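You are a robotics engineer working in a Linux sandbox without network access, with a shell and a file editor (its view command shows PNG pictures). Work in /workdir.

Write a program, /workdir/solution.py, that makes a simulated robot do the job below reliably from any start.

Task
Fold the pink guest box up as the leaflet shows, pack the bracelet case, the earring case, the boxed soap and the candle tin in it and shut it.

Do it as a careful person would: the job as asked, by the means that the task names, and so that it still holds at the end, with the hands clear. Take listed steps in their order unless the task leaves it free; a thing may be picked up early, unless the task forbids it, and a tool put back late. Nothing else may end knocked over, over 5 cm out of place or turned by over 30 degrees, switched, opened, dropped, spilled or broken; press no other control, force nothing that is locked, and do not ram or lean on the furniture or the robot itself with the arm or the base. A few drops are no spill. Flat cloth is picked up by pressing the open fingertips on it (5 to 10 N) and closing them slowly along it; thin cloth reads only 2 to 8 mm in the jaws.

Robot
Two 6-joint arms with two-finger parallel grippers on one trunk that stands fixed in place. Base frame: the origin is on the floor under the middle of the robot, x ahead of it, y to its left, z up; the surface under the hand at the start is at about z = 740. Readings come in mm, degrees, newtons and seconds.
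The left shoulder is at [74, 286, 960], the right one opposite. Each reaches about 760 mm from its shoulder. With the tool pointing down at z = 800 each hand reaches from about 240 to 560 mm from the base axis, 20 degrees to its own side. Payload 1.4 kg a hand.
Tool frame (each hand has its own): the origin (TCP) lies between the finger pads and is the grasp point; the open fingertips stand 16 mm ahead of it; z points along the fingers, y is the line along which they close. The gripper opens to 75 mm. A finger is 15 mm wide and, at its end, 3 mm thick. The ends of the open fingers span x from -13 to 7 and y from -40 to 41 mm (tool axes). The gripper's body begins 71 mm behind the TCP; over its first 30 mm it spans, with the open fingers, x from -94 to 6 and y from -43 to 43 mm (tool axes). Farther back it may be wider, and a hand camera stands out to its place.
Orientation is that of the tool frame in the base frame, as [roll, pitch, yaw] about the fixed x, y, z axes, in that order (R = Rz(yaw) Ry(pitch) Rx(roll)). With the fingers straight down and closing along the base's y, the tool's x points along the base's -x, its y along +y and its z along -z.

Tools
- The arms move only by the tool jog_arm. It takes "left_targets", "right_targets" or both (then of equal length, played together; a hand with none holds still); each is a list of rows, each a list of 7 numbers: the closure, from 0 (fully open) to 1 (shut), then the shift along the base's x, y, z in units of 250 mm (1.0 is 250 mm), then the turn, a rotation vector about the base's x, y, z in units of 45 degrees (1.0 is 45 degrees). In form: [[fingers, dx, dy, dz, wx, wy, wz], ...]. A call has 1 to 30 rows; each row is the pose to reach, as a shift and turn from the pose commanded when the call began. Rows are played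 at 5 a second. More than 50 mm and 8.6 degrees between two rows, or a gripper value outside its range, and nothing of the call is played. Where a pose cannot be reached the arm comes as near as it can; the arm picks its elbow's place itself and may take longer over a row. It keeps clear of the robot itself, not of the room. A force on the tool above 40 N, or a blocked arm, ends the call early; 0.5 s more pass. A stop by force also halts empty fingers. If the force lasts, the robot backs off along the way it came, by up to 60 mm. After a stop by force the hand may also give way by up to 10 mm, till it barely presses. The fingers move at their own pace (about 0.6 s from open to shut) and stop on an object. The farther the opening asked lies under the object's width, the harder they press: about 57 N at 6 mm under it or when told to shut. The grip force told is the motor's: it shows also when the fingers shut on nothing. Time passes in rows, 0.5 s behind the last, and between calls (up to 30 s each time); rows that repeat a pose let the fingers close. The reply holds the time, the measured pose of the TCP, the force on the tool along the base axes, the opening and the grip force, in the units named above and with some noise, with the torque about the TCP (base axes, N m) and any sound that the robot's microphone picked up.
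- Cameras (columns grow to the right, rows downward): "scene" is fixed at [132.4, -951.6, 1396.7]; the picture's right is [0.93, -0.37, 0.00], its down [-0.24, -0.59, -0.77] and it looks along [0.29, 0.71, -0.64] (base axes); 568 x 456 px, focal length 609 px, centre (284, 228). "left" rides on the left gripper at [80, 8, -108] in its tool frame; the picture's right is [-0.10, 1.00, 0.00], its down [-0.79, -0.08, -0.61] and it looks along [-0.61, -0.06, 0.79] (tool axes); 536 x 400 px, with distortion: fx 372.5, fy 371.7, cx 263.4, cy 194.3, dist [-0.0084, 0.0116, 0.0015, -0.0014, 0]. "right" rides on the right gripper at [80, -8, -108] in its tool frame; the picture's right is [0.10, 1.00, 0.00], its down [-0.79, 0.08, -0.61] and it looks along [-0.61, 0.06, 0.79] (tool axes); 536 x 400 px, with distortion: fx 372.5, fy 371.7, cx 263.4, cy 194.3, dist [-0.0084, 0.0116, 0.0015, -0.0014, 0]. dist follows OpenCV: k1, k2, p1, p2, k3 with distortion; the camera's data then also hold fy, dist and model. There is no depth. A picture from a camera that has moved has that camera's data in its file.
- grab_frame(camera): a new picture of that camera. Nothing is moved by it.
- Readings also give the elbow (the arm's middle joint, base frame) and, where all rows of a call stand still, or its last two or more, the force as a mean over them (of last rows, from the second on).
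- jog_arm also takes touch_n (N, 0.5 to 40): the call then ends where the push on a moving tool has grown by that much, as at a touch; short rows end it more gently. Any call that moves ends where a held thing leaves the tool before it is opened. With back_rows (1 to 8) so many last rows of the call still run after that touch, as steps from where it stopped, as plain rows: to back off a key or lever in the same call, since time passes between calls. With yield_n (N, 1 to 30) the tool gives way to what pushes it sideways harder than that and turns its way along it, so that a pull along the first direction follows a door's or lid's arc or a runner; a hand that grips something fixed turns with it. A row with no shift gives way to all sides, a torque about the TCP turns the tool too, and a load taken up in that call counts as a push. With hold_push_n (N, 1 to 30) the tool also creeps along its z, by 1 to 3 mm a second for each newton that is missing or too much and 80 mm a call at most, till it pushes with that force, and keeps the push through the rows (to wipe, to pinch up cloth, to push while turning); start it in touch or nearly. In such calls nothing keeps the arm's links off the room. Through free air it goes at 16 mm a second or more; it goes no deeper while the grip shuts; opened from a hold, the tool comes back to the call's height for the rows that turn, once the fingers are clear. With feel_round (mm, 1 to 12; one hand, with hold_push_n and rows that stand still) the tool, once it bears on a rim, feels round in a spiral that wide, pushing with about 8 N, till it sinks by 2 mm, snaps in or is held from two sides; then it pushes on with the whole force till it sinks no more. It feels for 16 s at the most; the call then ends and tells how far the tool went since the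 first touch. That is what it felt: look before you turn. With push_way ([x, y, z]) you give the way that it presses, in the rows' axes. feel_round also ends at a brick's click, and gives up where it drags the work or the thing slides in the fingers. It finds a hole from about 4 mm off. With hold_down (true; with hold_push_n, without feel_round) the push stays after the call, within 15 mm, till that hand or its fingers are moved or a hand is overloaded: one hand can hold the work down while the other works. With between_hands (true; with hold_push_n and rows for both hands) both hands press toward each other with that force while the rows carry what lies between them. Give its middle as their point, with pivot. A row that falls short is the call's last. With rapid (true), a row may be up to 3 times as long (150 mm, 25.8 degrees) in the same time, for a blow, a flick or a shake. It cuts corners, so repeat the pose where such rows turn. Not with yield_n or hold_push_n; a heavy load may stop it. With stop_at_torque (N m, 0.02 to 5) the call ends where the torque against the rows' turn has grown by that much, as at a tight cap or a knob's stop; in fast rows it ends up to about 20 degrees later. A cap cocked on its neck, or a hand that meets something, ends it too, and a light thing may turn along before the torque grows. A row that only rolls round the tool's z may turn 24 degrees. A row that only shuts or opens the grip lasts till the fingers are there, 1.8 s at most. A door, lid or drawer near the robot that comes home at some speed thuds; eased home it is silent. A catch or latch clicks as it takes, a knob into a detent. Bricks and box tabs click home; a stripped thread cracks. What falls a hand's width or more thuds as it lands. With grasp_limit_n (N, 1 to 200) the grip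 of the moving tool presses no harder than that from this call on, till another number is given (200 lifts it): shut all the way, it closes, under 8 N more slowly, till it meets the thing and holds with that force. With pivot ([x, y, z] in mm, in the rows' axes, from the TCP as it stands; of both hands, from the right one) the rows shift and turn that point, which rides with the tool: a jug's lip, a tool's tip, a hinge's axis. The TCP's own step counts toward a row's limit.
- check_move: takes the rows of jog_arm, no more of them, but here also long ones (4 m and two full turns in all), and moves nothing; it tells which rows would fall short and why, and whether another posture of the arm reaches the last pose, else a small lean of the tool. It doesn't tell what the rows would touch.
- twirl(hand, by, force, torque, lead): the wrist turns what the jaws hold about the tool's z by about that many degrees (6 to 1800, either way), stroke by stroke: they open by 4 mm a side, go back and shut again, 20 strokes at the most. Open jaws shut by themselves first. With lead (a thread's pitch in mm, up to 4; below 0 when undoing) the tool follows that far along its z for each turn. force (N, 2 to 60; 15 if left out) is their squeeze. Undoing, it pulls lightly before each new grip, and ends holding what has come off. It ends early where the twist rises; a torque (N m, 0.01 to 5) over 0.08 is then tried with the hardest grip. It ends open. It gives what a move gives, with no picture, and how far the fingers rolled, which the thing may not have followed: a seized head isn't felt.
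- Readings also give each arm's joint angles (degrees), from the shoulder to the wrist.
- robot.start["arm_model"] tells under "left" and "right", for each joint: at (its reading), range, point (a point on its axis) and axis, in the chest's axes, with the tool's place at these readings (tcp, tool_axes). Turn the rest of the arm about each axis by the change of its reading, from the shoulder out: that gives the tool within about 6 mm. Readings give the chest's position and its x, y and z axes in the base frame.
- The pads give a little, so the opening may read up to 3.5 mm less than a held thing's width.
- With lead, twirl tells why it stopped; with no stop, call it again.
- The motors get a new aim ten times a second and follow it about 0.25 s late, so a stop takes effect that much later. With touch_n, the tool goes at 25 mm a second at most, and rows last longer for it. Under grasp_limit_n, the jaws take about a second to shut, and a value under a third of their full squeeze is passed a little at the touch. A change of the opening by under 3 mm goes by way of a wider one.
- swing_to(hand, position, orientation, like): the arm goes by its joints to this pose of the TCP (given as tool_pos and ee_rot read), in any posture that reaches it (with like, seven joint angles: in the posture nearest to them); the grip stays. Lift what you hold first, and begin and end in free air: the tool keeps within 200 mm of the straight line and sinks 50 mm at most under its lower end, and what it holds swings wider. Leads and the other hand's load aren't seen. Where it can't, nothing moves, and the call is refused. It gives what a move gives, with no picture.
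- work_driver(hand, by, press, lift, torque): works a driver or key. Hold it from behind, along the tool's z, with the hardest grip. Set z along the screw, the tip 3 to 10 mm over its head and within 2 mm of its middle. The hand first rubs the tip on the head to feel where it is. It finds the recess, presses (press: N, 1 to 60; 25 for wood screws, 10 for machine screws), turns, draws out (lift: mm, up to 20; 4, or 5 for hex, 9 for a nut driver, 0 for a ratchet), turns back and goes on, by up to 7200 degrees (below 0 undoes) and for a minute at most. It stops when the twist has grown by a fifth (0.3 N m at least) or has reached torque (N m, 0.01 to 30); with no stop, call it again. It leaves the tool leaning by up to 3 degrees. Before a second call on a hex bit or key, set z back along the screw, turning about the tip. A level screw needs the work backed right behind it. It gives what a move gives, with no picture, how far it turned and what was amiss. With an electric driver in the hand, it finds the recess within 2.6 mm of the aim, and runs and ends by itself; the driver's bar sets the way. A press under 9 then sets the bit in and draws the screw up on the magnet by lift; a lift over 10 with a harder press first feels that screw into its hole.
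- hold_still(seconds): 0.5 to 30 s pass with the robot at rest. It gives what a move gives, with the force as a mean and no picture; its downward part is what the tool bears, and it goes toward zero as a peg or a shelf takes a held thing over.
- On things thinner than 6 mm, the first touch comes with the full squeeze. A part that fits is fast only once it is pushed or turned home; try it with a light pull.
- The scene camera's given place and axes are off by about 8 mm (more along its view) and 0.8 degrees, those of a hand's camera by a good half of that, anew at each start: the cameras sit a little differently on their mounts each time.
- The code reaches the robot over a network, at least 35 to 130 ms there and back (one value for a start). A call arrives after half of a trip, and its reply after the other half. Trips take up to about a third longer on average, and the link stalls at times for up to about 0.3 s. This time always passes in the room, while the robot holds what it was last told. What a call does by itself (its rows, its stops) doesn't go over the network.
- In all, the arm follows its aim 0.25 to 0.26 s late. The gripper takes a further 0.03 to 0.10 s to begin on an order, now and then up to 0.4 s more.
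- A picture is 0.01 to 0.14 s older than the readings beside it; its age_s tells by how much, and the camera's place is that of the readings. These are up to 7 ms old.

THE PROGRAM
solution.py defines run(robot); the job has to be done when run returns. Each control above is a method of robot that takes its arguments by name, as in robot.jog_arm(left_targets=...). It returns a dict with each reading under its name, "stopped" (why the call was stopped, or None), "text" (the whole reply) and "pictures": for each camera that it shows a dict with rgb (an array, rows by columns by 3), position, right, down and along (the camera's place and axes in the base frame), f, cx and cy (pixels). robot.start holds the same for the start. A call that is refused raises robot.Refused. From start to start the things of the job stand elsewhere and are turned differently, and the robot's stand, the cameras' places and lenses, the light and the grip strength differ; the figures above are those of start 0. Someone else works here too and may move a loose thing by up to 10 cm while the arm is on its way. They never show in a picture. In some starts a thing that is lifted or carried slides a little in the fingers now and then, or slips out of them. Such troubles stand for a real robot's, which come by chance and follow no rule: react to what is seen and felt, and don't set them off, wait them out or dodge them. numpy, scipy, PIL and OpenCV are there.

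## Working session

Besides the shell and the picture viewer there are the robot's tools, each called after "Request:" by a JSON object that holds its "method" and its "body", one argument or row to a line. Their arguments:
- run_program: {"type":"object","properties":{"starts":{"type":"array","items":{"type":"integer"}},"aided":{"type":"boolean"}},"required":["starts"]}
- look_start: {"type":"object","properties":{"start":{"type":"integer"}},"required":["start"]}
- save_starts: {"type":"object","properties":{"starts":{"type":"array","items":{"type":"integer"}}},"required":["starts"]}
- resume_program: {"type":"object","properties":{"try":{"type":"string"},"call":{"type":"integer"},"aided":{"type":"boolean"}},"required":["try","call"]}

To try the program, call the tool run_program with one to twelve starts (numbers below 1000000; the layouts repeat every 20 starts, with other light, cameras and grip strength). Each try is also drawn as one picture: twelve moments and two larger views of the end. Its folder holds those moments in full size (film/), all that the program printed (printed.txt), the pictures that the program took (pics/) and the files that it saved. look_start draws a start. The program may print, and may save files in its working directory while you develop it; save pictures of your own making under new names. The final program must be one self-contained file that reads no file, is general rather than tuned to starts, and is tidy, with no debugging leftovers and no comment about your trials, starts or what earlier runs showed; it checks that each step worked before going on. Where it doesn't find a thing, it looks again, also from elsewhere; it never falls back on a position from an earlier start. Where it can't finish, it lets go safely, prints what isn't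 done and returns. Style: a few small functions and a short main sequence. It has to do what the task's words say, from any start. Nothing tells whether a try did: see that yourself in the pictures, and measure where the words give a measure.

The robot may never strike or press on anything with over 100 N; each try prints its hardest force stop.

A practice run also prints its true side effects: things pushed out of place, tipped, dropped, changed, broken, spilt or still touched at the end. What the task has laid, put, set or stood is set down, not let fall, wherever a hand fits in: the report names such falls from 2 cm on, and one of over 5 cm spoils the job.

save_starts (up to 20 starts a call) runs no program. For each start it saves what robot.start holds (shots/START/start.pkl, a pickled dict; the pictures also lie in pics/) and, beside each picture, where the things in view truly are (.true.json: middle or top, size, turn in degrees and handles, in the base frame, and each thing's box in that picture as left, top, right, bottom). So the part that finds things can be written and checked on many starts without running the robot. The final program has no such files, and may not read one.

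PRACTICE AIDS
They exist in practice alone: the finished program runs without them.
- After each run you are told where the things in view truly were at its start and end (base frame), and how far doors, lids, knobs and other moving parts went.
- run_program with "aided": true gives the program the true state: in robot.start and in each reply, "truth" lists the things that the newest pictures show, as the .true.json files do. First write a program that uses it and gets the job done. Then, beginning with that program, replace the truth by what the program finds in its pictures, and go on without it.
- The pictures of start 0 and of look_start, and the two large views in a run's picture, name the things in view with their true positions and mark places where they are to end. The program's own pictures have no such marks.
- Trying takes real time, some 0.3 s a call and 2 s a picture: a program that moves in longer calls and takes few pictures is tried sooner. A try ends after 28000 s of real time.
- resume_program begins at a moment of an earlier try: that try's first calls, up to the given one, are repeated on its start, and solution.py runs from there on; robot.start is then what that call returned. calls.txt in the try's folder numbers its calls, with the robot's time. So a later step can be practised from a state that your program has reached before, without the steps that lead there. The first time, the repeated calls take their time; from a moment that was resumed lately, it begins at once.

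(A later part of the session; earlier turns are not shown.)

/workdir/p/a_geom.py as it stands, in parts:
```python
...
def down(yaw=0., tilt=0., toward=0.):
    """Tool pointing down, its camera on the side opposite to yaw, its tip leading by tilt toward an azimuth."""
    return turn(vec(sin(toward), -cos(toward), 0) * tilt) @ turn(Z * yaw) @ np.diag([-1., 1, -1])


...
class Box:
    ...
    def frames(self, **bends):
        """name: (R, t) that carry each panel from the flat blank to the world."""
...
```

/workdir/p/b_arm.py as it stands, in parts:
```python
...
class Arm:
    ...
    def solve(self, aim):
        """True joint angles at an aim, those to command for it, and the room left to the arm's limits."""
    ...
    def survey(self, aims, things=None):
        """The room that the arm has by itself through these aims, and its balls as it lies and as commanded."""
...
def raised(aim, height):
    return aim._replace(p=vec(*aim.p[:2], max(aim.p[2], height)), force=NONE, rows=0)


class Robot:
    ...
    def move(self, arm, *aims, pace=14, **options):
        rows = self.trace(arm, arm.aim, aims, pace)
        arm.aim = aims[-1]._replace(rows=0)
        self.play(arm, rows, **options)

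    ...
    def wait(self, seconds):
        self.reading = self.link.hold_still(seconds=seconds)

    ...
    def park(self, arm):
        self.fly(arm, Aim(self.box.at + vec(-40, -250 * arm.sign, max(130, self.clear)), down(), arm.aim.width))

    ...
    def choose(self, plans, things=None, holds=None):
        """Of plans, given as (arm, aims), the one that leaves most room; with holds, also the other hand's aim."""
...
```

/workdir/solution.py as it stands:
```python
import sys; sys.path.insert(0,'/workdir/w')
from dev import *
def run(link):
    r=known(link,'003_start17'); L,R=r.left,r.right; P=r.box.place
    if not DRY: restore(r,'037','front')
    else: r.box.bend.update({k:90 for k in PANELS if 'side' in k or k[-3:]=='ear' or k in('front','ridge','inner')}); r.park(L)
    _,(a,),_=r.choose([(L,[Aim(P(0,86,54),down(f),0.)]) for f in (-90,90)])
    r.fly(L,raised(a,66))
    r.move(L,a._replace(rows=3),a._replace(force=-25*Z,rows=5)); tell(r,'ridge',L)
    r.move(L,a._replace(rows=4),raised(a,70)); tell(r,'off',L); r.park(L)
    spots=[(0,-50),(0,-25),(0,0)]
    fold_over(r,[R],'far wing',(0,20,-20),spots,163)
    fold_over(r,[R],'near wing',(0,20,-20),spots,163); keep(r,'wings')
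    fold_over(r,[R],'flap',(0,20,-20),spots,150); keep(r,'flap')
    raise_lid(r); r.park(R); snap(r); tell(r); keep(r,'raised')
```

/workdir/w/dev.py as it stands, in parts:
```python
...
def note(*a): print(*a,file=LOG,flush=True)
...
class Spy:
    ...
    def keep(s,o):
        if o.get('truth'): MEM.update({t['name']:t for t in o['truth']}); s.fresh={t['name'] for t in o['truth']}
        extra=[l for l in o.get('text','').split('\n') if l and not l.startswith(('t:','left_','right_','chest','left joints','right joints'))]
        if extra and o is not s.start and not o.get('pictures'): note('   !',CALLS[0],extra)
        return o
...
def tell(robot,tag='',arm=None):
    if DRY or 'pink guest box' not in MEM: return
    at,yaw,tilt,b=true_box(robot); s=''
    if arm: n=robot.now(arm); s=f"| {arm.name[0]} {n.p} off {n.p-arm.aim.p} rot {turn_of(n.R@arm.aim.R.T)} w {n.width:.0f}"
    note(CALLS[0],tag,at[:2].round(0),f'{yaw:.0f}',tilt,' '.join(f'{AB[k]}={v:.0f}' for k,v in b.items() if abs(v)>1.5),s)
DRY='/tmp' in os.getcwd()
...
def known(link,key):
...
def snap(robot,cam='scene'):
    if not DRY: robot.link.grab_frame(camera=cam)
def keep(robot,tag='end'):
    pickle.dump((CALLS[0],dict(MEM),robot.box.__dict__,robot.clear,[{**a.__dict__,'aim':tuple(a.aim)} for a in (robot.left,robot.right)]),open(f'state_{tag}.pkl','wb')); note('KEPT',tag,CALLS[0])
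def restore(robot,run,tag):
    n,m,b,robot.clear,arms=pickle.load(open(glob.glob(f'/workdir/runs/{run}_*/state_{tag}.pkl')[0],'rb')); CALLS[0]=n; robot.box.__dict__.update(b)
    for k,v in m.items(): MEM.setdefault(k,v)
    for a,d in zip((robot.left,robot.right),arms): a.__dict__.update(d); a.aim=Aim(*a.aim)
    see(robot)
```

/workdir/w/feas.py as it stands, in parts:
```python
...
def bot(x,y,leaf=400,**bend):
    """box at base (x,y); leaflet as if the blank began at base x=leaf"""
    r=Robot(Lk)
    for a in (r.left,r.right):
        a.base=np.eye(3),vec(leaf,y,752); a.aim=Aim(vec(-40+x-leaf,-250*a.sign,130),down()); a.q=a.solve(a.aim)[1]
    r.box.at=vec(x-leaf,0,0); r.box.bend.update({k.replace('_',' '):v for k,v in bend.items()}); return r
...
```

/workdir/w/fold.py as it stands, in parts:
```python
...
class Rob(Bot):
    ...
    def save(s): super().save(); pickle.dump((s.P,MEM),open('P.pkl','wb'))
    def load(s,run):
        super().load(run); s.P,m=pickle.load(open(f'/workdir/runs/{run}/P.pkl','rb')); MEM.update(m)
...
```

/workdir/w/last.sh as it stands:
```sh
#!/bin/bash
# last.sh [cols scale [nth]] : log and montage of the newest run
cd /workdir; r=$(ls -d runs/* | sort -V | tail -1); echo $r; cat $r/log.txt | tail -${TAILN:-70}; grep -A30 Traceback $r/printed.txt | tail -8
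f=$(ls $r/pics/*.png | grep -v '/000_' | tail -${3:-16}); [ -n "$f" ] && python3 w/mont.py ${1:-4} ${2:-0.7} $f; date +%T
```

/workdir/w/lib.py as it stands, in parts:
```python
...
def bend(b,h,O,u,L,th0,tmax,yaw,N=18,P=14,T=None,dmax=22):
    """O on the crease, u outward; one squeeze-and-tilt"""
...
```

```bash
cd /workdir; TAILN=40 w/last.sh 2 1.5 2; ls runs/038_start17 runs/038_start17/film runs/038_start17/pics; ls start0/pics shots/17 shots/17/pics; cat w/mont.py; cat w/vis0.py; cat w/cal.py
```

```text
runs/038_start17
room right 18.0
143 top [39. -4.] 0 0 Efn=90 Ebn=79 Ebf=79 F=90 T=90 Wf=20 
144 held [39. -4.] 1 0 Efn=90 Ebn=79 Ebf=79 F=90 T=90 Wf=20 | r [  99.93 -249.68   -1.76] off [-25.79  -0.68 -17.6 ] rot [0.08 5.54 0.09] w 3
145 see [39. -4.] 1 0 Efn=90 Ebf=79 F=90 T=90 I=90 Wf=20 
room right 17.97
149 top [39. -4.] 0 0 Sn=90 Sf=90 Ebn=79 Ebf=79 Wf=167 | r [  52.   -248.48    6.08] off [-2.37  0.29 -4.17] rot [0.48 0.73 0.3 ] w 75
150 held [39. -4.] 0 0 Sn=90 Sf=90 Ebn=79 Ebf=79 Wf=168 
152 see [39. -4.] 0 0 Efn=90 Ebn=79 Ebf=79 F=90 T=90 Wf=98 
room right 17.52
156 top [38. -4.] 0 0 Efn=90 Ebn=79 Ebf=79 F=90 T=90 Wn=7 Wf=98 
157 held [38. -4.] 0 0 Efn=90 Ebn=79 Ebf=79 F=90 T=90 Wn=7 Wf=98 | r [ -30.29 -226.3     0.58] off [ 17.65   2.7  -15.58] rot [ 1.04 -4.34  1.23] w 7
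158 see [38. -4.] 0 0 Efn=90 Ebn=79 F=90 T=90 I=90 Wn=7 Wf=98 
room right 16.6
162 top [38. -4.] 0 0 Efn=90 Ebn=79 Ebf=79 F=90 T=90 Wn=22 Wf=98 
163 held [38. -4.] 0 0 Efn=90 Ebn=79 Ebf=79 F=90 T=90 Wn=22 Wf=98 | r [ -35.13 -225.7     1.25] off [ 13.68   3.3  -14.64] rot [ 1.14 -3.35  1.25] w 9
164 see [38. -4.] 0 0 Efn=90 Ebn=79 F=90 T=90 I=90 Wn=22 Wf=98 
room right 17.97
169 top [38. -4.] 1 0 Sn=90 Sf=90 Ebn=79 Ebf=79 Wn=164 Wf=98 | r [  30.54 -250.41    9.34] off [ 3.63 -1.41 -0.91] rot [-0.24 -0.96 -0.41] w 75
170 held [39. -4.] 1 0 Sn=90 Sf=90 Ebn=79 Ebf=79 Wn=164 Wf=98 
172 see [39. -4.] 1 0 Efn=90 Ebn=79 Ebf=79 F=90 T=90 Wn=96 Wf=98 
KEPT wings 172
room right 18.0
176 top [39. -5.] 1 0 Efn=90 Ebf=79 F=90 T=90 I=90 Wn=96 Wf=97 P=7 
177 held [39. -5.] 1 0 Efn=90 Ebf=79 F=90 T=90 I=90 Wn=96 Wf=97 P=7 | r [  44.86 -311.88    1.06] off [  0.22  15.06 -15.26] rot [ 4.55 -0.85 -0.85] w 8
178 see [39. -5.] 1 0 Efn=90 Ebf=79 F=90 T=90 I=90 Wn=96 Wf=97 P=7 
room right 18.0
182 top [39. -4.] 1 0 Efn=90 Ebf=79 F=90 T=90 I=90 Wn=96 Wf=97 P=51 
183 held [39.  8.] 1 0 Efn=90 Ebf=79 F=90 T=90 I=90 Wn=96 Wf=96 P=36 | r [  46.24 -327.65   10.38] off [ 1.6   0.15 -5.75] rot [ 0.52 -1.12 -0.3 ] w 42
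184 see [39.  8.] 1 0 Efn=90 Ebf=79 F=90 T=90 I=90 Wn=96 Wf=96 P=19 
room right 17.97
188 top [39.  8.] 1 0 Sn=90 Sf=90 Ebn=78 Ebf=79 Wn=96 Wf=96 P=160 | r [  43.98 -236.33   13.78] off [ 0.62  5.53 -4.12] rot [ 1.52 -0.18  0.19] w 75
189 held [39.  8.] 1 0 Sn=90 Sf=90 Ebn=78 Ebf=79 Wn=96 Wf=96 P=160 
191 see [39.  8.] 1 0 Efn=90 Ebf=79 F=90 T=90 I=90 Wn=96 Wf=96 P=93 
KEPT flap 191
room right 17.96
196 up [39.  9.] 1 7 Sn=89 Sf=89 Efn=90 F=89 T=87 I=92 L=44 Wf=90 P=93 | r [ 123.76 -120.17  149.65] off [  0.47  -8.98 -11.37] rot [-1.75  0.77 -0.73] w 3
198 rest [39.  8.] 1 0 Sn=89 Sf=89 Efn=90 F=90 T=87 I=92 L=15 Wf=90 P=93 | r [ 123.13 -185.36  122.82] off [-1.52  3.39 -2.73] rot [ 0.48  0.66 -0.05] w 36
199 see [39.  8.] 1 0 Sf=89 Ebn=79 Ebf=80 F=90 T=87 B=17 L=15 Wn=96 Wf=90 P=93 
201  [39.  8.] 1 0 Efn=90 Ebn=79 F=90 T=87 I=92 B=17 L=15 Wn=96 Wf=90 P=93 
KEPT raised 201
19:27:50
runs/038_start17:
calls.txt
film
film.png
log.txt
pics
printed.txt
solution.py
state_flap.pkl
state_raised.pkl
state_wings.pkl

runs/038_start17/film:
00_258s.png
01_273s.png
02_287s.png
03_302s.png
04_319s.png
05_338s.png
06_377s.png
07_400s.png
08_422s.png
09_445s.png
10_476s.png
11_477s.png

runs/038_start17/pics:
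164_scene.json
164_scene.png
245_scene.json
245_scene.png
shots/17:
pics
start.pkl

shots/17/pics:
000_left.json
000_left.png
000_left.true.json
000_right.json
000_right.png
000_right.true.json
000_scene.json
000_scene.png
000_scene.true.json

start0/pics:
000_left.json
000_left.png
000_right.json
000_right.png
000_scene.json
000_scene.png
import sys,glob
from PIL import Image,ImageDraw
def mont(files,out='/workdir/w/a.png',cols=4,scale=1.0,labels=None):
    ims=[Image.open(f).convert('RGB') if isinstance(f,str) else Image.fromarray(f) for f in files]
    w=int(max(i.width for i in ims)*scale);h=int(max(i.height for i in ims)*scale)
    cols=min(cols,len(ims))
    W=Image.new('RGB',(w*cols,h*((len(ims)+cols-1)//cols)))
    for k,(i,f) in enumerate(zip(ims,files)):
        i=i.resize((int(i.width*scale),int(i.height*scale)),Image.LANCZOS)
        lab=labels[k] if labels else (f.split('/')[-1][:-4] if isinstance(f,str) else str(k))
        d=ImageDraw.Draw(i);d.rectangle((0,0,7*len(lab)+4,13),fill=(0,0,0));d.text((2,1),lab,fill=(255,255,0))
        W.paste(i,(w*(k%cols),h*(k//cols)))
    W.save(out)
if __name__=='__main__':
    mont(sys.argv[3:],cols=int(sys.argv[1]),scale=float(sys.argv[2]))
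import numpy as np, cv2
from scipy import ndimage as ndi
from kin import *
HALF=[(0,202),(29,202),(30,205),(62,205),(63,202),(80,202),(84,146),(84,146),(88,147.5),(128,147.5),(138.5,128),(138.5,88),(140,88),(140,-88),(138.5,-88),(138.5,-128),(128,-147.5),(88,-147.5),(84,-148),(100,-157),(116,-176),(128,-198),(128,-295),(84,-312),(84,-319),(78,-319),(67,-364),(0,-364)]
def camT(pic):
    R=np.array([pic['right'],pic['down'],pic['along']],float).T
    u,_,v=np.linalg.svd(R); return np.array(pic['position'],float),u@v
def project(pic,p,R,X):
    c=(X-p)@R; z=np.maximum(c[:,2],1); x=c[:,0]/z; y=c[:,1]/z
    k1,k2,p1,p2,_=pic.get('dist',np.zeros(5)); r=np.minimum(x*x+y*y,2); s=1+k1*r+k2*r*r
    return np.c_[pic['f']*(x*s+2*p1*x*y+p2*(r+2*x*x))+pic['cx'],pic.get('fy',pic['f'])*(y*s+p1*(r+2*y*y)+2*p2*x*y)+pic['cy']]
def rays(pic,R,uv):
    K=np.array([[pic['f'],0,pic['cx']],[0,pic.get('fy',pic['f']),pic['cy']],[0,0,1]])
    n=cv2.undistortPoints(np.asarray(uv,float).reshape(-1,1,2),K,np.asarray(pic.get('dist',np.zeros(5)),float)).reshape(-1,2)
    return np.c_[n,np.ones(len(n))]@R.T
def onplane(pic,p,R,uv,z):
    d=rays(pic,R,uv); return p+d*((z-p[2])/d[:,2])[:,None]
def sample(img,uv): return ndi.map_coordinates(img,[uv[...,1],uv[...,0]],order=1,cval=np.nan)
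def chans(pic):
    a=cv2.GaussianBlur(pic['rgb'].astype(np.float32),(0,0),0.7)
    pink=cv2.GaussianBlur(a[...,0]+a[...,2]-2*a[...,1],(0,0),0.6); lum=a.mean(2)
    dark=(a.max(2)<112)&(pink<26)
    dark=ndi.binary_opening(dark,np.ones((9,9)))
    bad=ndi.binary_dilation(dark,iterations=5)
    pink[bad]=np.nan; lum[bad]=np.nan
    return pink,lum
def segs_to_points(segs,step=4):
    X=[];T=[];K=[];I=[]
    for i,(a,b,k) in enumerate(segs):
        a=np.array(a,float);b=np.array(b,float);L=np.linalg.norm(b-a)
        if L<6: continue
        for t in np.linspace(2.5,L-2.5,max(1,int(L/step))):
            for m in (1,-1):
                d=(b-a)/L; x=a+d*t
                n=np.array([-d[1],d[0]])
                X.append([x[0]*m,x[1],0]);T.append([n[0]*m,n[1],0]);K.append(k);I.append(i)
    return np.array(X),np.array(T),np.array(K),np.array(I)
def measure(pic,ch,p,R,X,N,K,rng):
    """offset in px along the image normal; N points outward of the pink"""
    pink,lum=ch
    uv=project(pic,p,R,X); tn=project(pic,p,R,X+np.cross(N,[0,0,1]))-uv; out=project(pic,p,R,X+N)-uv
    n=np.c_[-tn[:,1],tn[:,0]]; n/=np.linalg.norm(n,axis=1)[:,None]+1e-9; sc=(n*out).sum(1); n*=np.sign(sc)[:,None]; sc=abs(sc)
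    tn/=np.linalg.norm(tn,axis=1)[:,None]+1e-9
    s=np.arange(-rng-5,rng+5.1,0.5)
    G=uv[:,None]+n[:,None]*s[None,:,None]
    P=sum(sample(pink,G+tn[:,None]*o) for o in (-1.5,0,1.5))/3; Lm=sum(sample(lum,G+tn[:,None]*o) for o in (-3,-1.5,0,1.5,3))/5
    Pf=np.nan_to_num(P);Lf=np.where(np.isnan(Lm),np.nanmean(Lm),Lm)
    edge=-ndi.gaussian_filter1d(Pf,2,axis=1,order=1)*5/30
    slit=ndi.gaussian_filter1d(Lf,3,axis=1,order=2)*25/15
    crease=ndi.gaussian_filter1d(Lf,4,axis=1,order=2)*16/1.0
    S=np.where((K==0)[:,None],edge,np.where((K==1)[:,None],slit,crease))
    inv=ndi.maximum_filter1d(np.isnan(P)|np.isnan(Lm),13,axis=1); S[inv]=0; S[:,:10]=0;S[:,-10:]=0
    j=np.argmax(S*np.exp(-(s/(1.5*rng))**2),1).clip(1,len(s)-2); i=np.arange(len(j))
    a,b,c=S[i,j-1],S[i,j],S[i,j+1]
    off=s[j]+0.5*np.clip(0.5*(a-c)/np.minimum(a-2*b+c,-1e-6),-1,1)
    ok=(b>0.45)&(a>0)&(c>0)&(((X-p)@R)[:,2]>30)
    return uv+n*off[:,None],n,ok,sc
def fitpose(pic,ch,p,R,X,N,K,ranges=(40,40,25,15,8,5,3,3),prior=(25,0.1)):
    p0,R0=p.copy(),R.copy()
    for rng in ranges:
        m,n,ok,sc=measure(pic,ch,p,R,X,N,K,rng)
        if rng>8: ok&=K<2
        for it in range(4):
            f=lambda d: ((project(pic,p+d[:3],rot(d[3:])@R,X[ok])-m[ok])*n[ok]).sum(1)
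            r=f(np.zeros(6)); J=np.array([(f(np.eye(6)[k]*e)-r)/e for k,e in enumerate([.1]*3+[1e-3]*3)]).T
            sg=max(0.4,rng/8); w=1/(1+(r/sg)**2)/sg**2*np.where(K[ok]==2,0.3,1)/10
            Pm=np.diag([prior[0]**-2]*3+[prior[1]**-2]*3); H=J.T@(J*w[:,None])+Pm
            d=-np.linalg.solve(H,J.T@(w*r)+Pm@np.r_[p-p0,rv(R@R0.T)])
            p=p+d[:3];R=rot(d[3:])@R
    return p,R,H,(m,n,ok,sc,r)
from vis0 import *
LASH=np.array([-.155,-.03,-.03,-.07,-.04,-.04])
def mount0(h):
    s=SIGN[h]; r=np.array([0.097*s,0.9953,0]); a=np.array([-0.607,0.0592*s,0.7925]); a-=r*(a@r); a/=np.linalg.norm(a)
    return np.array([80,-8*s,-108.]),np.array([r,np.cross(a,r),a]).T
def grav(h,q):
    p,R,A,P=fk(h,q,True)
    pts=np.array([(P[1]+P[2])/2,(P[2]+P[3])/2,P[3],P[4],p+R@[-44,0,-100]]); w=np.array([1.3,1.0,.4,.4,0.8])*-9.81e-3
    return np.array([sum(np.cross(A[j],pts[k]-P[j])[2]*w[k] for k in range(max(0,j-1),5)) for j in range(6)])
SD=np.array([8,8,8,1.2,1.2,1.2, .5,2,2,3,3,3, 5,5,5,.45,.45,.45, 0.001,.1,.2,.7,.7,0.001])
class Cal:
    def __init__(s,h,c,B): s.h=h; s.c=np.array(c,float); s.B=B; s.x=np.zeros(24); s.obs=[]
    def base(s,x):
        R=rot(np.radians(x[3:6]))@s.B.T
        return x[:3]-R@s.c,R
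    def tool(s,q,way=0,x=None,g=None):
        x=s.x if x is None else x
        p,R=fk(s.h,q+x[6:12]+x[18:]*(grav(s.h,q) if g is None else g)+LASH*way); t,B=s.base(x)
        return B@p+t,B@R
    def mount(s,x=None):
        x=s.x if x is None else x
        mp,mR=mount0(s.h); return mp+x[12:15],rot(np.radians(x[15:18]))@mR
    def camera(s,q,way=0,x=None,g=None):
        p,R=s.tool(q,way,x,g); mp,mR=s.mount(x); return p+R@mp,R@mR
    def qpic(s,pic,q0):
        p,R=camT(pic); mp,mR=mount0(s.h); R=R@mR.T
        return ik(s.h,p-R@mp,R,q0)[0]
    def add(s,q,way,p,R,H):
        C=np.linalg.inv(H)+np.diag([.35**2]*3+[np.radians(.09)**2]*3)
        s.obs.append((q,way,grav(s.h,q),p,R,np.linalg.cholesky(np.linalg.inv(C)).T))
    def res(s,x):
        out=[]
        for q,way,g,p,R,W in s.obs:
            cp,cR=s.camera(q,way,x,g); out.append(W@np.r_[cp-p,rv(cR@R.T)])
        return np.array(out)
    def fit(s,its=4,extra=None):
        for it in range(its):
            w=np.ones(len(s.obs)) if it<1 else 1/np.sqrt(1+(s.res(s.x)**2).sum(1)/20)
            f=lambda x: np.r_[(s.res(x)*w[:,None]).ravel(),x/SD,extra(x) if extra else []]
            r=f(s.x); J=np.array([(f(s.x+e*.01)-r)/.01 for e in np.eye(24)]).T
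            s.x=s.x-np.linalg.lstsq(J,r,rcond=None)[0]
        s.cov=np.linalg.inv(J.T@J)
        return np.sqrt((s.res(s.x)**2).mean(1))
    def solve(s,p,R,q0=None):
        t,B=s.base(s.x); q,e=ik(s.h,B.T@(p-t),B.T@R,None if q0 is None else q0+s.x[6:12])
        q=q-s.x[6:12]; return q-s.x[18:]*grav(s.h,q),e
```

View /workdir/start0/pics/000_scene.png

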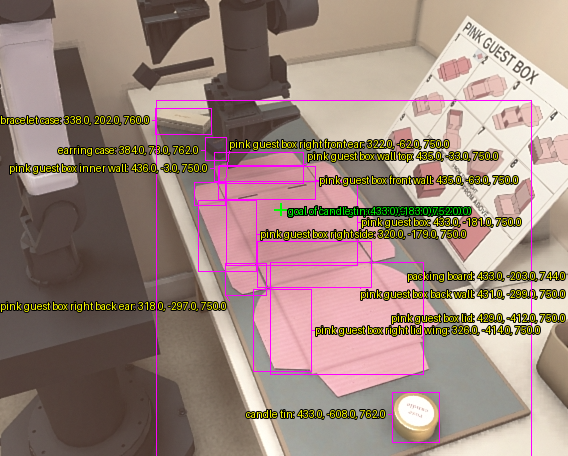

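```bash
cd /workdir; ls runs/002_start0/pics pics | head -40; cat runs/002_start0/solution.py | head -40; python3 -c "
import json;d=json.load(open('shots/17/pics/000_scene.true.json'))
for t in (d if isinstance(d,list) else d.get('things',d)): print(t)
"
```

```text
pics:
import numpy as np, time, os, sys
def show(r):
    print(r['text']); print('keys',[k for k in r if k not in('text',)], 'pics', list(r.get('pictures',{}) or {}), 'stopped', r.get('stopped'))
def run(robot):
    print(os.getcwd(), os.listdir('.'), sys.version, os.path.exists('/workdir/w'))
    print([m for m in dir(robot) if not m.startswith('_')])
    t=time.time()
    r=robot.jog_arm(right_targets=[[0,0.1*i,0,0,0,0,0] for i in range(1,5)]); show(r); print(time.time()-t)
    print(r.get('truth'))
    r=robot.hold_still(seconds=1); show(r); print(time.time()-t)
    r=robot.grab_frame(camera='right'); show(r); print(time.time()-t)
    print([x['name'] for x in r.get('truth',[])] if isinstance(r.get('truth'),list) else r.get('truth'))
    r=robot.check_move(right_targets=[[0,0,0,0,0,-0.8,0],[0,0,0,0,0,-2,0],[0,2,0,0,0,0,0]]); show(r); print(time.time()-t)
    r=robot.jog_arm(right_targets=[[1,0,0,0,0,-0.15*i,0] for i in range(1,5)]); show(r); print(time.time()-t)
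    r=robot.grab_frame(camera='right'); print(time.time()-t)
    r=robot.grab_frame(camera='scene'); print(time.time()-t)
    r=robot.jog_arm(right_targets=[[0,0,0,0,0,0,0] for i in range(1,5)]); show(r); print(time.time()-t)
    r=robot.grab_frame(camera='right'); print(time.time()-t)
{'name': 'pink guest box', 'centre': [348.0, -28.0, 750.0], 'size': [173.0, 183.0, 3.0], 'yaw': 180.0, 'tilt': 0, 'foot_top_z': [749.0, 752.0], 'box': [227, 226, 323, 266]}
{'name': 'bracelet case', 'centre': [478.0, 340.0, 760.0], 'size': [115.0, 40.0, 22.0], 'yaw': 69.0, 'tilt': 0, 'foot_top_z': [749.0, 771.0], 'box': [220, 162, 241, 185]}
{'name': 'pink guest box inside', 'top': [348.0, -30.0, 752.0], 'size': [146.0, 146.0], 'yaw': 180.0}
{'name': 'earring case', 'centre': [278.0, 437.0, 753.0], 'size': [46.0, 46.0, 26.0], 'yaw': -94.0, 'tilt': 0, 'foot_top_z': [740.0, 766.0], 'box': [151, 176, 171, 193]}
{'name': 'boxed soap', 'centre': [210.0, 180.0, 760.0], 'size': [65.0, 42.0, 22.0], 'yaw': 60.0, 'tilt': 0, 'foot_top_z': [749.0, 771.0], 'box': [186, 216, 194, 224]}
{'name': 'candle tin', 'centre': [366.0, -557.0, 753.0], 'size': [54.0, 54.0, 26.0], 'yaw': 57.0, 'tilt': 0, 'foot_top_z': [740.0, 766.0], 'box': [445, 347, 477, 377]}
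{'name': 'pink guest box inner wall', 'centre': [348.0, 149.0, 750.0], 'handles': [[348.0, 167.0, 750.0]], 'moves': 'turns', 'axis': [1.0, 0.0, 0.0], 'pivot': [348.0, 123.0, 750.0], 'now': 0.0, 'shut_open': [90.0, 0.0], 'box': [205, 201, 252, 230]}
{'name': 'pink guest box wall top', 'centre': [348.0, 120.0, 750.0], 'moves': 'turns', 'axis': [1.0, 0.0, 0.0], 'pivot': [348.0, 116.0, 750.0], 'now': -0.0, 'shut_open': [90.0, 0.0], 'box': [215, 213, 251, 231]}
{'name': 'pink guest box front wall', 'centre': [348.0, 90.0, 750.0], 'moves': 'turns', 'axis': [1.0, 0.0, 0.0], 'pivot': [348.0, 63.0, 750.0], 'now': -0.0, 'shut_open': [90.0, 0.0], 'box': [215, 215, 251, 241]}
{'name': 'pink guest box lid flap', 'centre': [348.0, -368.0, 750.0], 'handles': [[348.0, -383.0, 750.0]], 'moves': 'turns', 'axis': [-1.0, 0.0, 0.0], 'pivot': [348.0, -346.0, 750.0], 'now': 0.0, 'shut_open': [90.0, 0.0], 'box': [347, 293, 404, 336]}
{'name': 'pink guest box right front ear', 'centre': [235.0, 89.0, 750.0], 'handles': [[239.0, 112.0, 750.0]], 'moves': 'turns', 'axis': [1.0, 0.0, 0.0], 'pivot': [234.0, 60.0, 750.0], 'now': -0.0, 'shut_open': [90.0, 0.0], 'box': [208, 232, 227, 245]}
{'name': 'pink guest box left front ear', 'centre': [461.0, 89.0, 750.0], 'handles': [[450.0, 112.0, 750.0]], 'moves': 'turns', 'axis': [1.0, 0.0, 0.0], 'pivot': [462.0, 60.0, 750.0], 'now': -0.0, 'shut_open': [90.0, 0.0]}
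{'name': 'pink guest box right lid wing', 'centre': [245.0, -263.0, 750.0], 'handles': [[229.0, -275.0, 750.0]], 'moves': 'turns', 'axis': [0.0, 1.0, 0.0], 'pivot': [266.0, -260.0, 750.0], 'now': 0.0, 'shut_open': [90.0, 0.0], 'box': [288, 287, 342, 330]}
{'name': 'pink guest box lid', 'centre': [348.0, -260.0, 750.0], 'moves': 'turns', 'axis': [-1.0, 0.0, 0.0], 'pivot': [348.0, -173.0, 750.0], 'now': 0.0, 'shut_open': [90.0, 0.0], 'box': [289, 256, 392, 328]}
{'name': 'pink guest box right side', 'centre': [235.0, -28.0, 750.0], 'moves': 'turns', 'axis': [0.0, 1.0, 0.0], 'pivot': [261.0, -28.0, 750.0], 'now': 0.0, 'shut_open': [90.0, 0.0], 'box': [221, 241, 246, 261]}
{'name': 'packing board', 'centre': [348.0, -50.0, 744.0], 'size': [880.0, 310.0, 9.0], 'yaw': -90.0, 'tilt': 0, 'foot_top_z': [740.0, 749.0], 'box': [159, 172, 464, 395]}ls: cannot access 'runs/002_start0/pics': No such file or directory
```

View /workdir/w/a.png

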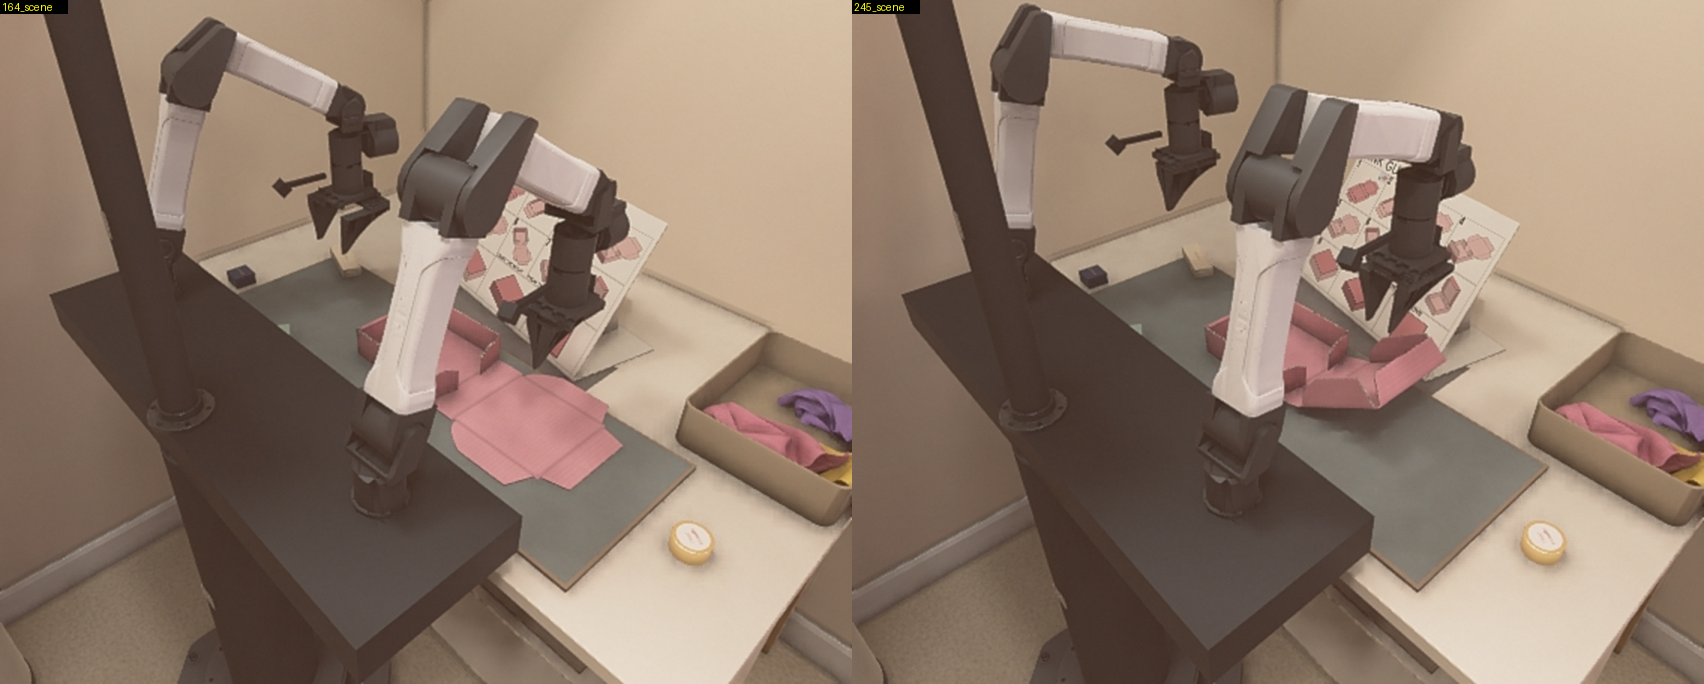

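```bash
cd /workdir; python3 - <<'E'
import json,glob
from PIL import Image
ims=[]
for k in (4,11,3,8):
    im=Image.open(f'shots/{k}/pics/000_scene.png').convert('RGB'); ims.append(im)
W=Image.new('RGB',(568*2,456*2))
for i,im in enumerate(ims): W.paste(im,(568*(i%2),456*(i//2)))
W.save('w/a.png')
E
ls runs/003_start17 runs/003_start17/pics | head -60
```

```text
runs/003_start17:
calls.txt
film.png
log.pkl
printed.txt
solution.pyls: cannot access 'runs/003_start17/pics': No such file or directory
```

View /workdir/w/a.png

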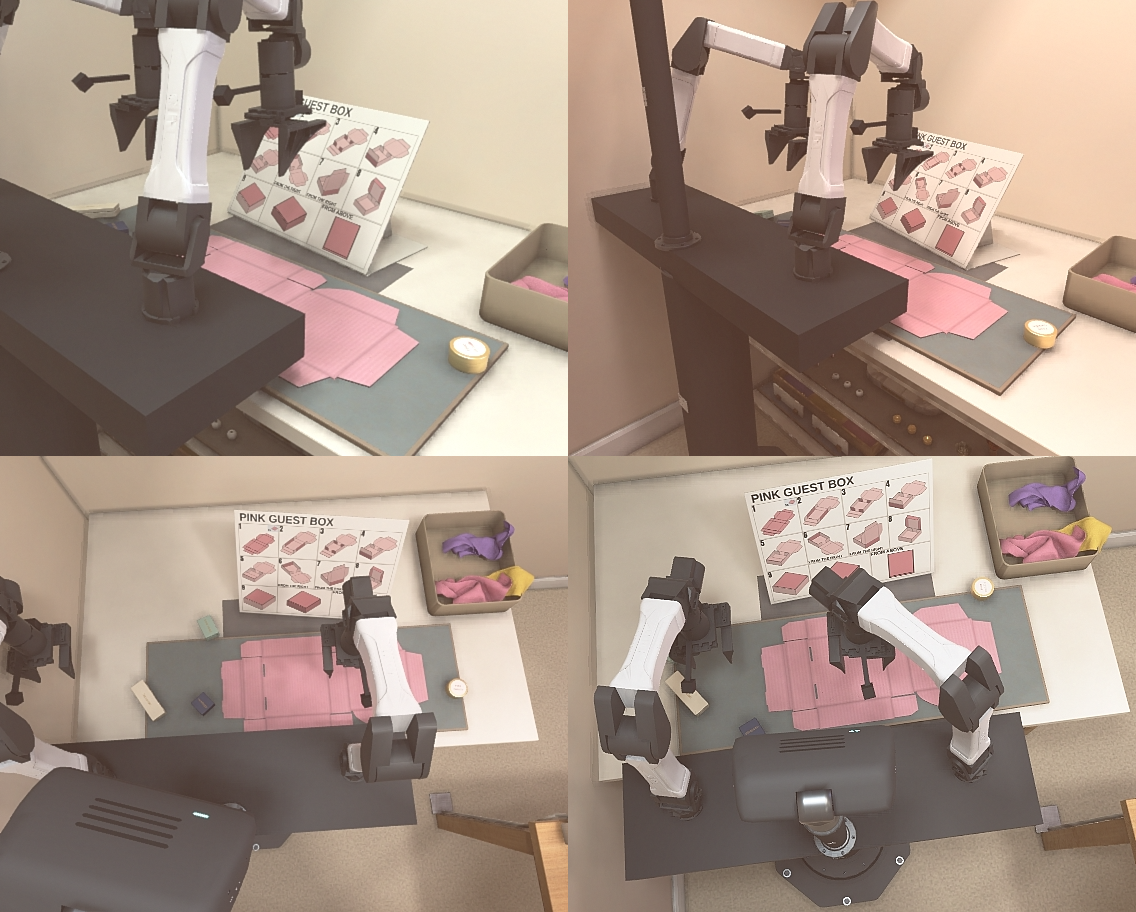

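```bash
cd /workdir; python3 - <<'E'
from PIL import Image
im=Image.open('shots/8/pics/000_scene.png').convert('RGB').crop((170,0,380,150)).resize((1260,900),Image.LANCZOS); im.save('w/a.png')
E
grep -n "leaflet" -il runs/*/solution.py | head; cat runs/003_start17/solution.py
```

```text
import sys; sys.path.insert(0,'/workdir/w')
from lib0 import *
def run(robot):
    b=Bot(robot); rng=np.random.default_rng(1)
    box=[t for t in robot.start['truth'] if t['name']=='pink guest box'][0]; c=np.array(box['centre'])
    park={'left':([330,380,1000],DOWN),'right':([330,-420,1000],DOWN)}
    b.play({h:b.jrows(h,*park[h],g=1) for h in park})
    for h in ['right','left']:
        n=0
        while n<22:
            sh=np.array([60,-300*SIGN[h],0])
            p=c+[rng.uniform(-150,60),rng.uniform(-200,120) if h=='right' else rng.uniform(-20,200),rng.uniform(90,230)]
            az=np.degrees(np.arctan2(*(p-sh)[1::-1]))
            R=rot(np.radians(rng.uniform(-25,25))*np.array([np.cos(np.radians(az)),np.sin(np.radians(az)),0]))@orient(az,rng.uniform(-35,35),rng.uniform(-100,100))
            cam=p+R@[80,0,-108]; al=R@[-.79,0,.61]*0+R@[-.45,0,.89]
            hit=cam+al*(750-cam[2])/al[2]
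            if al[2]>-0.6 or abs(hit[0]-c[0])>80 or not -220<hit[1]-c[1]<110: continue
            q,e=ik(h,p,R)
            if e>0.1 or (q<LO+4).any() or (q>HI-4).any() or q[2]<20: continue
            rows=b.jrows(h,p,R)
            if min(r[0][2] for r in rows)<830: continue
            r=b.play({h:rows+[rows[-1]]*3}); n+=1
            pp,RR=pose(r,h)
            print(h,q,'track',pp-p,np.degrees(rv(RR@R.T)),'fk',fk(h,b.q(h))[0]-pp,r[h+'_ft_force'])
            b.pic(h)
        b.play({h:b.jrows(h,*park[h])})
    b.save()
```

View /workdir/w/a.png

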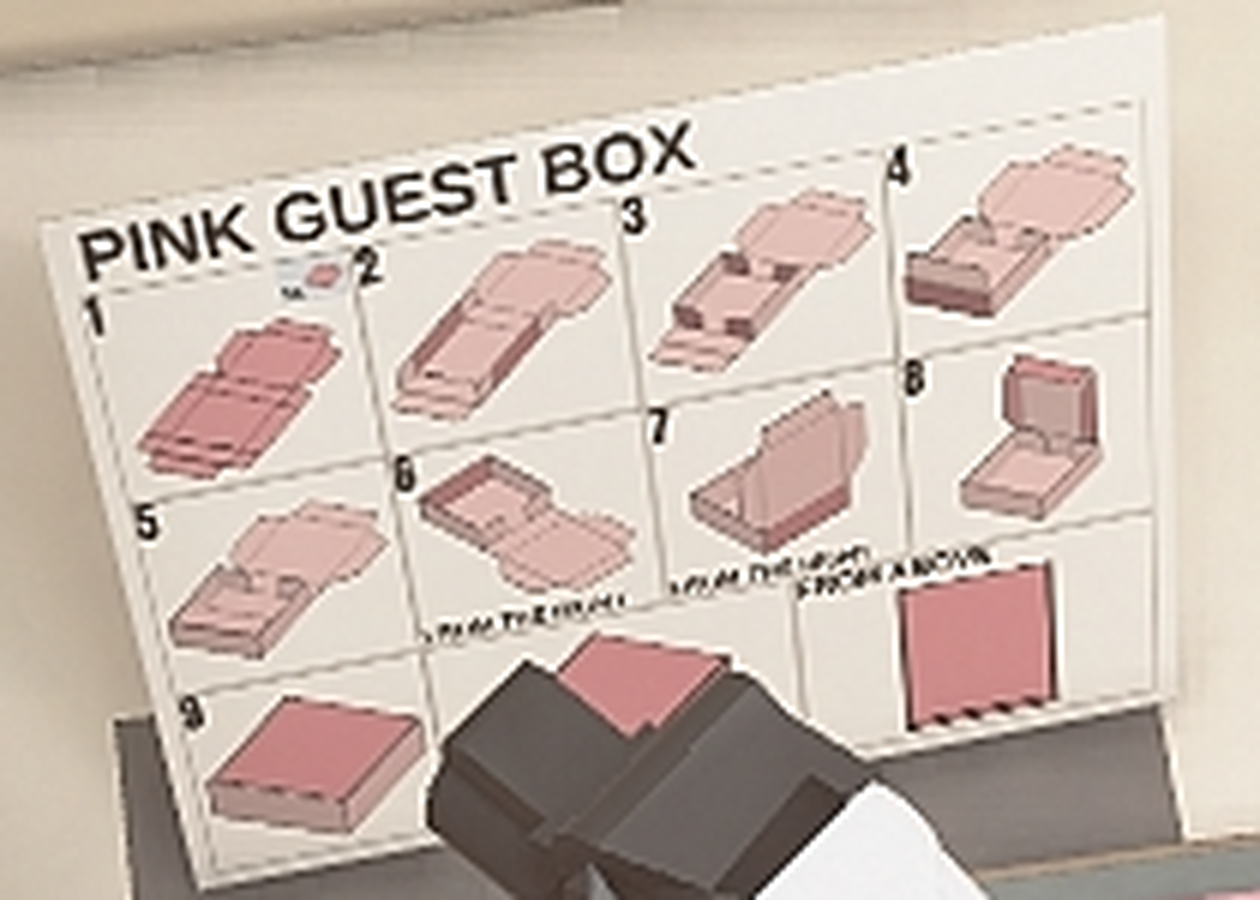

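```bash
cd /workdir; cat w/dry.py; cat > solution.py <<'E'
import sys; sys.path.insert(0,'/workdir/w')
from dev import *
def on(box,name,x,y,z,**b):
    R,t=box.frames(**b)[name]; return R@vec(x,y,z)+t
def lid_aims(box,face,x=0):
    B0,L0=box.bend['back'],box.bend['lid']; aims=[]
    for phi in np.linspace(B0+L0,158,22):
        B=np.interp(phi,[B0+L0,128],[B0,90]); L=phi-B
        tilt=np.interp(phi,[30,70,120,160],[45,35,25,20])
        R=down(box.yaw+face,tilt,box.yaw+90)
        u=np.clip((phi-(90-tilt)+10)/30,0,1)
        corner=on(box,'lid',x,-318,-3,back=B,lid=L)
        p=(corner+R[:,2]*15)*(1-u)+on(box,'lid',x,-300,-3,back=B,lid=L)*u
        n=box.way(0,sin(phi),cos(phi))
        aims.append(Aim(p-n*4,R,0.,n*1.0,rows=2))
    return [aims[0]._replace(p=aims[0].p-box.way(0,22,4),force=NONE,rows=0)]+aims
def run(link):
    r=known(link,'003_start17'); L,R=r.left,r.right; box=r.box; P=box.place
    if not DRY: restore(r,'038','raised')
    else: box.bend.update({k:90 for k in PANELS if 'side' in k or k[-3:]=='ear' or k in('front','ridge','inner','flap','far wing','near wing')},back=17,lid=15); box.at=vec(39,8,0); r.park(L); r.clear=205; r.park(R)
    holds=lambda arm:[Aim(P(0,88,54),down(f,t,-90),0.,-12*Z) for t in (30,40) for f in (0,-90,90)]
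    _,aims,hold=r.choose([(R,lid_aims(box,f)[:17]) for f in (-90,0,90)],holds=holds)
    f=[f for f in (-90,0,90) if np.allclose(lid_aims(box,f)[0].R,aims[0].R)][0]; aims=lid_aims(box,f); note('face',f,R.survey(aims)[0])
    r.fly(R,aims[0]); r.fly(L,raised(hold,70),110); r.move(L,hold._replace(force=NONE,rows=2),hold); snap(r)
    for k in range(1,17,4):
        r.move(R,*aims[k:k+4]); tell(r,'arc',R); snap(r)
    r.move(L,hold._replace(force=NONE),Aim(P(0,135,85),hold.R,0.))
    r.move(R,*aims[17:]); tell(r,'arc',R); snap(r); snap(r,'left'); snap(r,'right'); keep(r,'low')
    def fl(th,Pp,f): 
        p=on(box,'flap',0,-346,-3,back=90,lid=90-th,flap=Pp); return Aim(p+box.way(0,4,0),hold.R,0.,box.way(0,-f,0))
    def li(th,f): return Aim(on(box,'lid',0,-300,-7,back=90,lid=90-th),aims[-1].R,0.,-f*Z)
    r.move(L,fl(22,70,0),fl(22,108,2),fl(22,108,2)._replace(rows=2)); tell(r,'flap in',L); snap(r); snap(r,'left')
    r.move(R,li(17,2),pace=5); tell(r,'lid',R)
    r.move(L,fl(15,106,2),pace=5); tell(r,'flap',L)
    r.move(R,li(10,3),pace=5); tell(r,'lid',R); snap(r); snap(r,'left')
    r.move(L,Aim(P(0,135,85),hold.R,0.)); tell(r,'left off',L)
    r.move(R,li(0,3),li(0,14),pace=5); tell(r,'shut',R); snap(r); snap(r,'left')
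    r.wait(4); tell(r,'held',R)
    r.move(R,li(0,0),li(25,0),pace=5); tell(r,'off',R); r.wait(4); tell(r,'later'); snap(r); snap(r,'left')
E
python3 w/dry.py 17 2>&1 | tail
```

```text
"""kinematic dry run: python3 w/dry.py START"""
import traceback,sys,os,pickle,json,glob,runpy; sys.path.insert(0,'/workdir/w')
from kin import *
class Fake:
    class Refused(Exception): pass
    def __init__(s,n):
        s.start=pickle.load(open(f'/workdir/shots/{n}/start.pkl','rb')); T={}
        for f in glob.glob(f'/workdir/shots/{n}/pics/*.true.json'):
            d=json.load(open(f))
            for t in (d if isinstance(d,list) else d['things']): T[t['name']]=t
        if len(sys.argv)>2: T['pink guest box']['centre'][0]+=float(sys.argv[2])
        s.start['truth']=list(T.values()); s.r={k:v for k,v in s.start.items()}; s.r['text']=''; s.r['stopped']=None
        s.cmd={h:pose(s.r,h) for h in SIGN}
    def jog_arm(s,left_targets=None,right_targets=None,rapid=False,**kw):
        for h,rows in (('left',left_targets),('right',right_targets)):
            if not rows: continue
            p0,R0=s.cmd[h]; pp,RR=p0,R0; q=joints(s.r,h); worst=np.full(3,999.)
            for i,w in enumerate(rows):
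                p=p0+np.array(w[1:4])*250; R=rot(np.array(w[4:])*np.pi/4)@R0; k=3 if rapid else 1
                assert 0<=w[0]<=1,(h,i,w)
                assert np.linalg.norm(p-pp)<50*k and np.degrees(np.linalg.norm(rv(R@RR.T)))<8.6*k,('row too long',h,i,np.linalg.norm(p-pp),np.degrees(np.linalg.norm(rv(R@RR.T))))
                q,e=ik(h,p,R,q); pp,RR=p,R
                o='left' if h=='right' else 'right'; gp=gaps(h,q,w[0],joints(s.r,o),1-s.r[o+"_width"]/75); worst=np.minimum(worst,[-e,*gp])
            if worst[0]<-1 or worst[1:].min()<3: print('TIGHT',[f.name+':'+str(f.lineno) for f in traceback.extract_stack() if f.filename.endswith(('solution.py','_fold.py','_pack.py','_see.py'))],h,worst.round(0))
            s.cmd[h]=(p,R); s.r=dict(s.r); s.r[h+'_tool_pos']=list(p); s.r[h+'_ee_rot']=list(Rot.from_matrix(R).as_euler('xyz',degrees=True)); s.r[h+'_joint angles']=list(np.insert(q,2,0)); s.r[h+'_width']=75*(1-w[0])
        return s.r
    def moved(s,d): s.start['truth'][[t['name'] for t in s.start['truth']].index('pink guest box')]['centre'][0]+=d
    def hold_still(s,seconds): return {**s.r,'left_width':45,'right_width':45}
    def grab_frame(s,camera): return s.r
os.makedirs('/tmp/runs',exist_ok=True); os.chdir('/tmp/runs'); open('log.txt','w')
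runpy.run_path('/workdir/solution.py')['run'](Fake(int(sys.argv[1]))); print('dry ok')
    runpy.run_path('/workdir/solution.py')['run'](Fake(int(sys.argv[1]))); print('dry ok')
    ~~~~~~~~~~~~~~~~~~~~~~~~~~~~~~~~~~~~~~~~~~~~~^^^^^^^^^^^^^^^^^^^^^^^^
  File "/workdir/solution.py", line 28, in run
    r.move(R,*aims[17:]); tell(r,'arc',R); snap(r); snap(r,'left'); snap(r,'right'); keep(r,'low')
    ~~~~~~^^^^^^^^^^^^^^
  File "/workdir/p/b_arm.py", line 218, in move
    rows = self.trace(arm, arm.aim, aims, pace)
  File "/workdir/p/b_arm.py", line 212, in trace
    raise Failed(f'the {arm.name} arm does not reach')
dev.Failed: the right arm does not reach
```

```bash
cd /workdir; cat /tmp/runs/log.txt; cat > /tmp/q.py <<'E'
import sys,os; os.chdir('/tmp'); sys.path.insert(0,'/workdir/w'); sys.path.insert(0,'/workdir')
from solution import *
import feas
r=feas.bot(387,-20,back=17,lid=15)
for f in (-90,0,90,180):
    print(f,[int(r.right.solve(a)[2]) for a in lid_aims(r.box,f)], r.right.solve(lid_aims(r.box,f)[-1])[1])
E
cat w/feas.py; python3 /tmp/q.py
```

```text
room right 6.28
face -90 -104.06906358013335
import sys,os; os.makedirs('/tmp/runs',exist_ok=True); os.chdir('/tmp/runs'); sys.path.insert(0,'/workdir/w')
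from dev import *
import dev
class Lk:
    start=pickle.load(open('/workdir/shots/17/start.pkl','rb'))
def bot(x,y,leaf=400,**bend):
    """box at base (x,y); leaflet as if the blank began at base x=leaf"""
    r=Robot(Lk)
    for a in (r.left,r.right):
        a.base=np.eye(3),vec(leaf,y,752); a.aim=Aim(vec(-40+x-leaf,-250*a.sign,130),down()); a.q=a.solve(a.aim)[1]
    r.box.at=vec(x-leaf,0,0); r.box.bend.update({k.replace('_',' '):v for k,v in bend.items()}); return r
last=[0]
def nt(*a): last[0]=a[-1]
dev.note=nt
def room(r,plans,things=None,holds=None):
    try: r.choose(plans,things,holds)
    except Failed: pass
    return last[0]
UP={k:90 for k in PANELS if 'side' in k or k[-3:]=='ear' or k in('front','ridge','inner')}
def table(title,f,xs=range(360,470,20),ys=(40,0,-40,-80,-120,-160,-200),**bend):
    print(title,list(xs))
    for y in ys: print(f'{y:5d}',' '.join(f'{f(bot(x,y,**bend)):5.0f}' for x in xs))
if __name__=='__main__':
    sp=[(0,-50),(0,-25),(0,0)]
    for name in ('far wing','near wing','flap'):
        al=(0,20,-20,-40)
        table(name+' flick',lambda r:room(r,[(r.right,flick_aims(r.box,name,a,f,33)) for a,f in product(al,(90,-90))],r.things(PANELS)),**UP)
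        table(name+' sweep',lambda r:room(r,[(r.right,sweep_aims(r.box,name,a,f,160)) for a,f in product(al,(90,-90))],r.things(PANELS),holds_at(r.box,sp)),**UP,**{name:20})
    table('raise',lambda r:room(r,[(r.right,raise_aims(r.box,f,l)) for l,f in product((42,32,22),(0,180))],None,holds_at(r.box,[(0,40),(0,10)])),**UP,flap=87)
-90 [65, 73, 72, 71, 70, 71, 71, 73, 75, 78, 77, 63, 50, 37, 26, 15, 5, -2, -8, -13, -18, -22, -25] [ 34.7  29.5  97.   42.2  73.6 126.4]
0 [55, 62, 61, 60, 60, 60, 61, 62, 64, 65, 67, 70, 72, 74, 77, 79, 81, 85, 88, 92, 96, 101, 105] [35.9 41.6 73.7 52.8 73.8 37.5]
90 [2, 15, 26, 39, 52, 66, 68, 69, 71, 72, 74, 76, 78, 80, 82, 84, 86, 89, 92, 96, 99, 103, 108] [ 43.4  38.4  75.7  52.   75.2 -44.8]
180 [-75, -87, -98, -111, -124, -139, -155, -171, -184, -168, -152, -137, -123, -110, -98, -88, -78, -70, -65, -60, -56, -53, -50] [  43.5   26.1   98.7   41.6   75.3 -134.8]
```

```bash
cd /workdir; sed -i 's/for f in (-90,0,90)\],holds/for f in (0,-70,90)],holds/; s/f=\[f for f in (-90,0,90)/f=[f for f in (0,-70,90)/' solution.py; python3 w/dry.py 17 2>&1 | tail -5; cat /tmp/runs/log.txt
```

```text
TIGHT ['run:33'] right [ -0. 166.  -1.]
TIGHT ['run:34'] left [ -0. 141.   3.]
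TIGHT ['run:35'] right [ -0. 153.  -1.]
dry ok
room right 6.28
face 0 64.4410200898305
KEPT low 11
```

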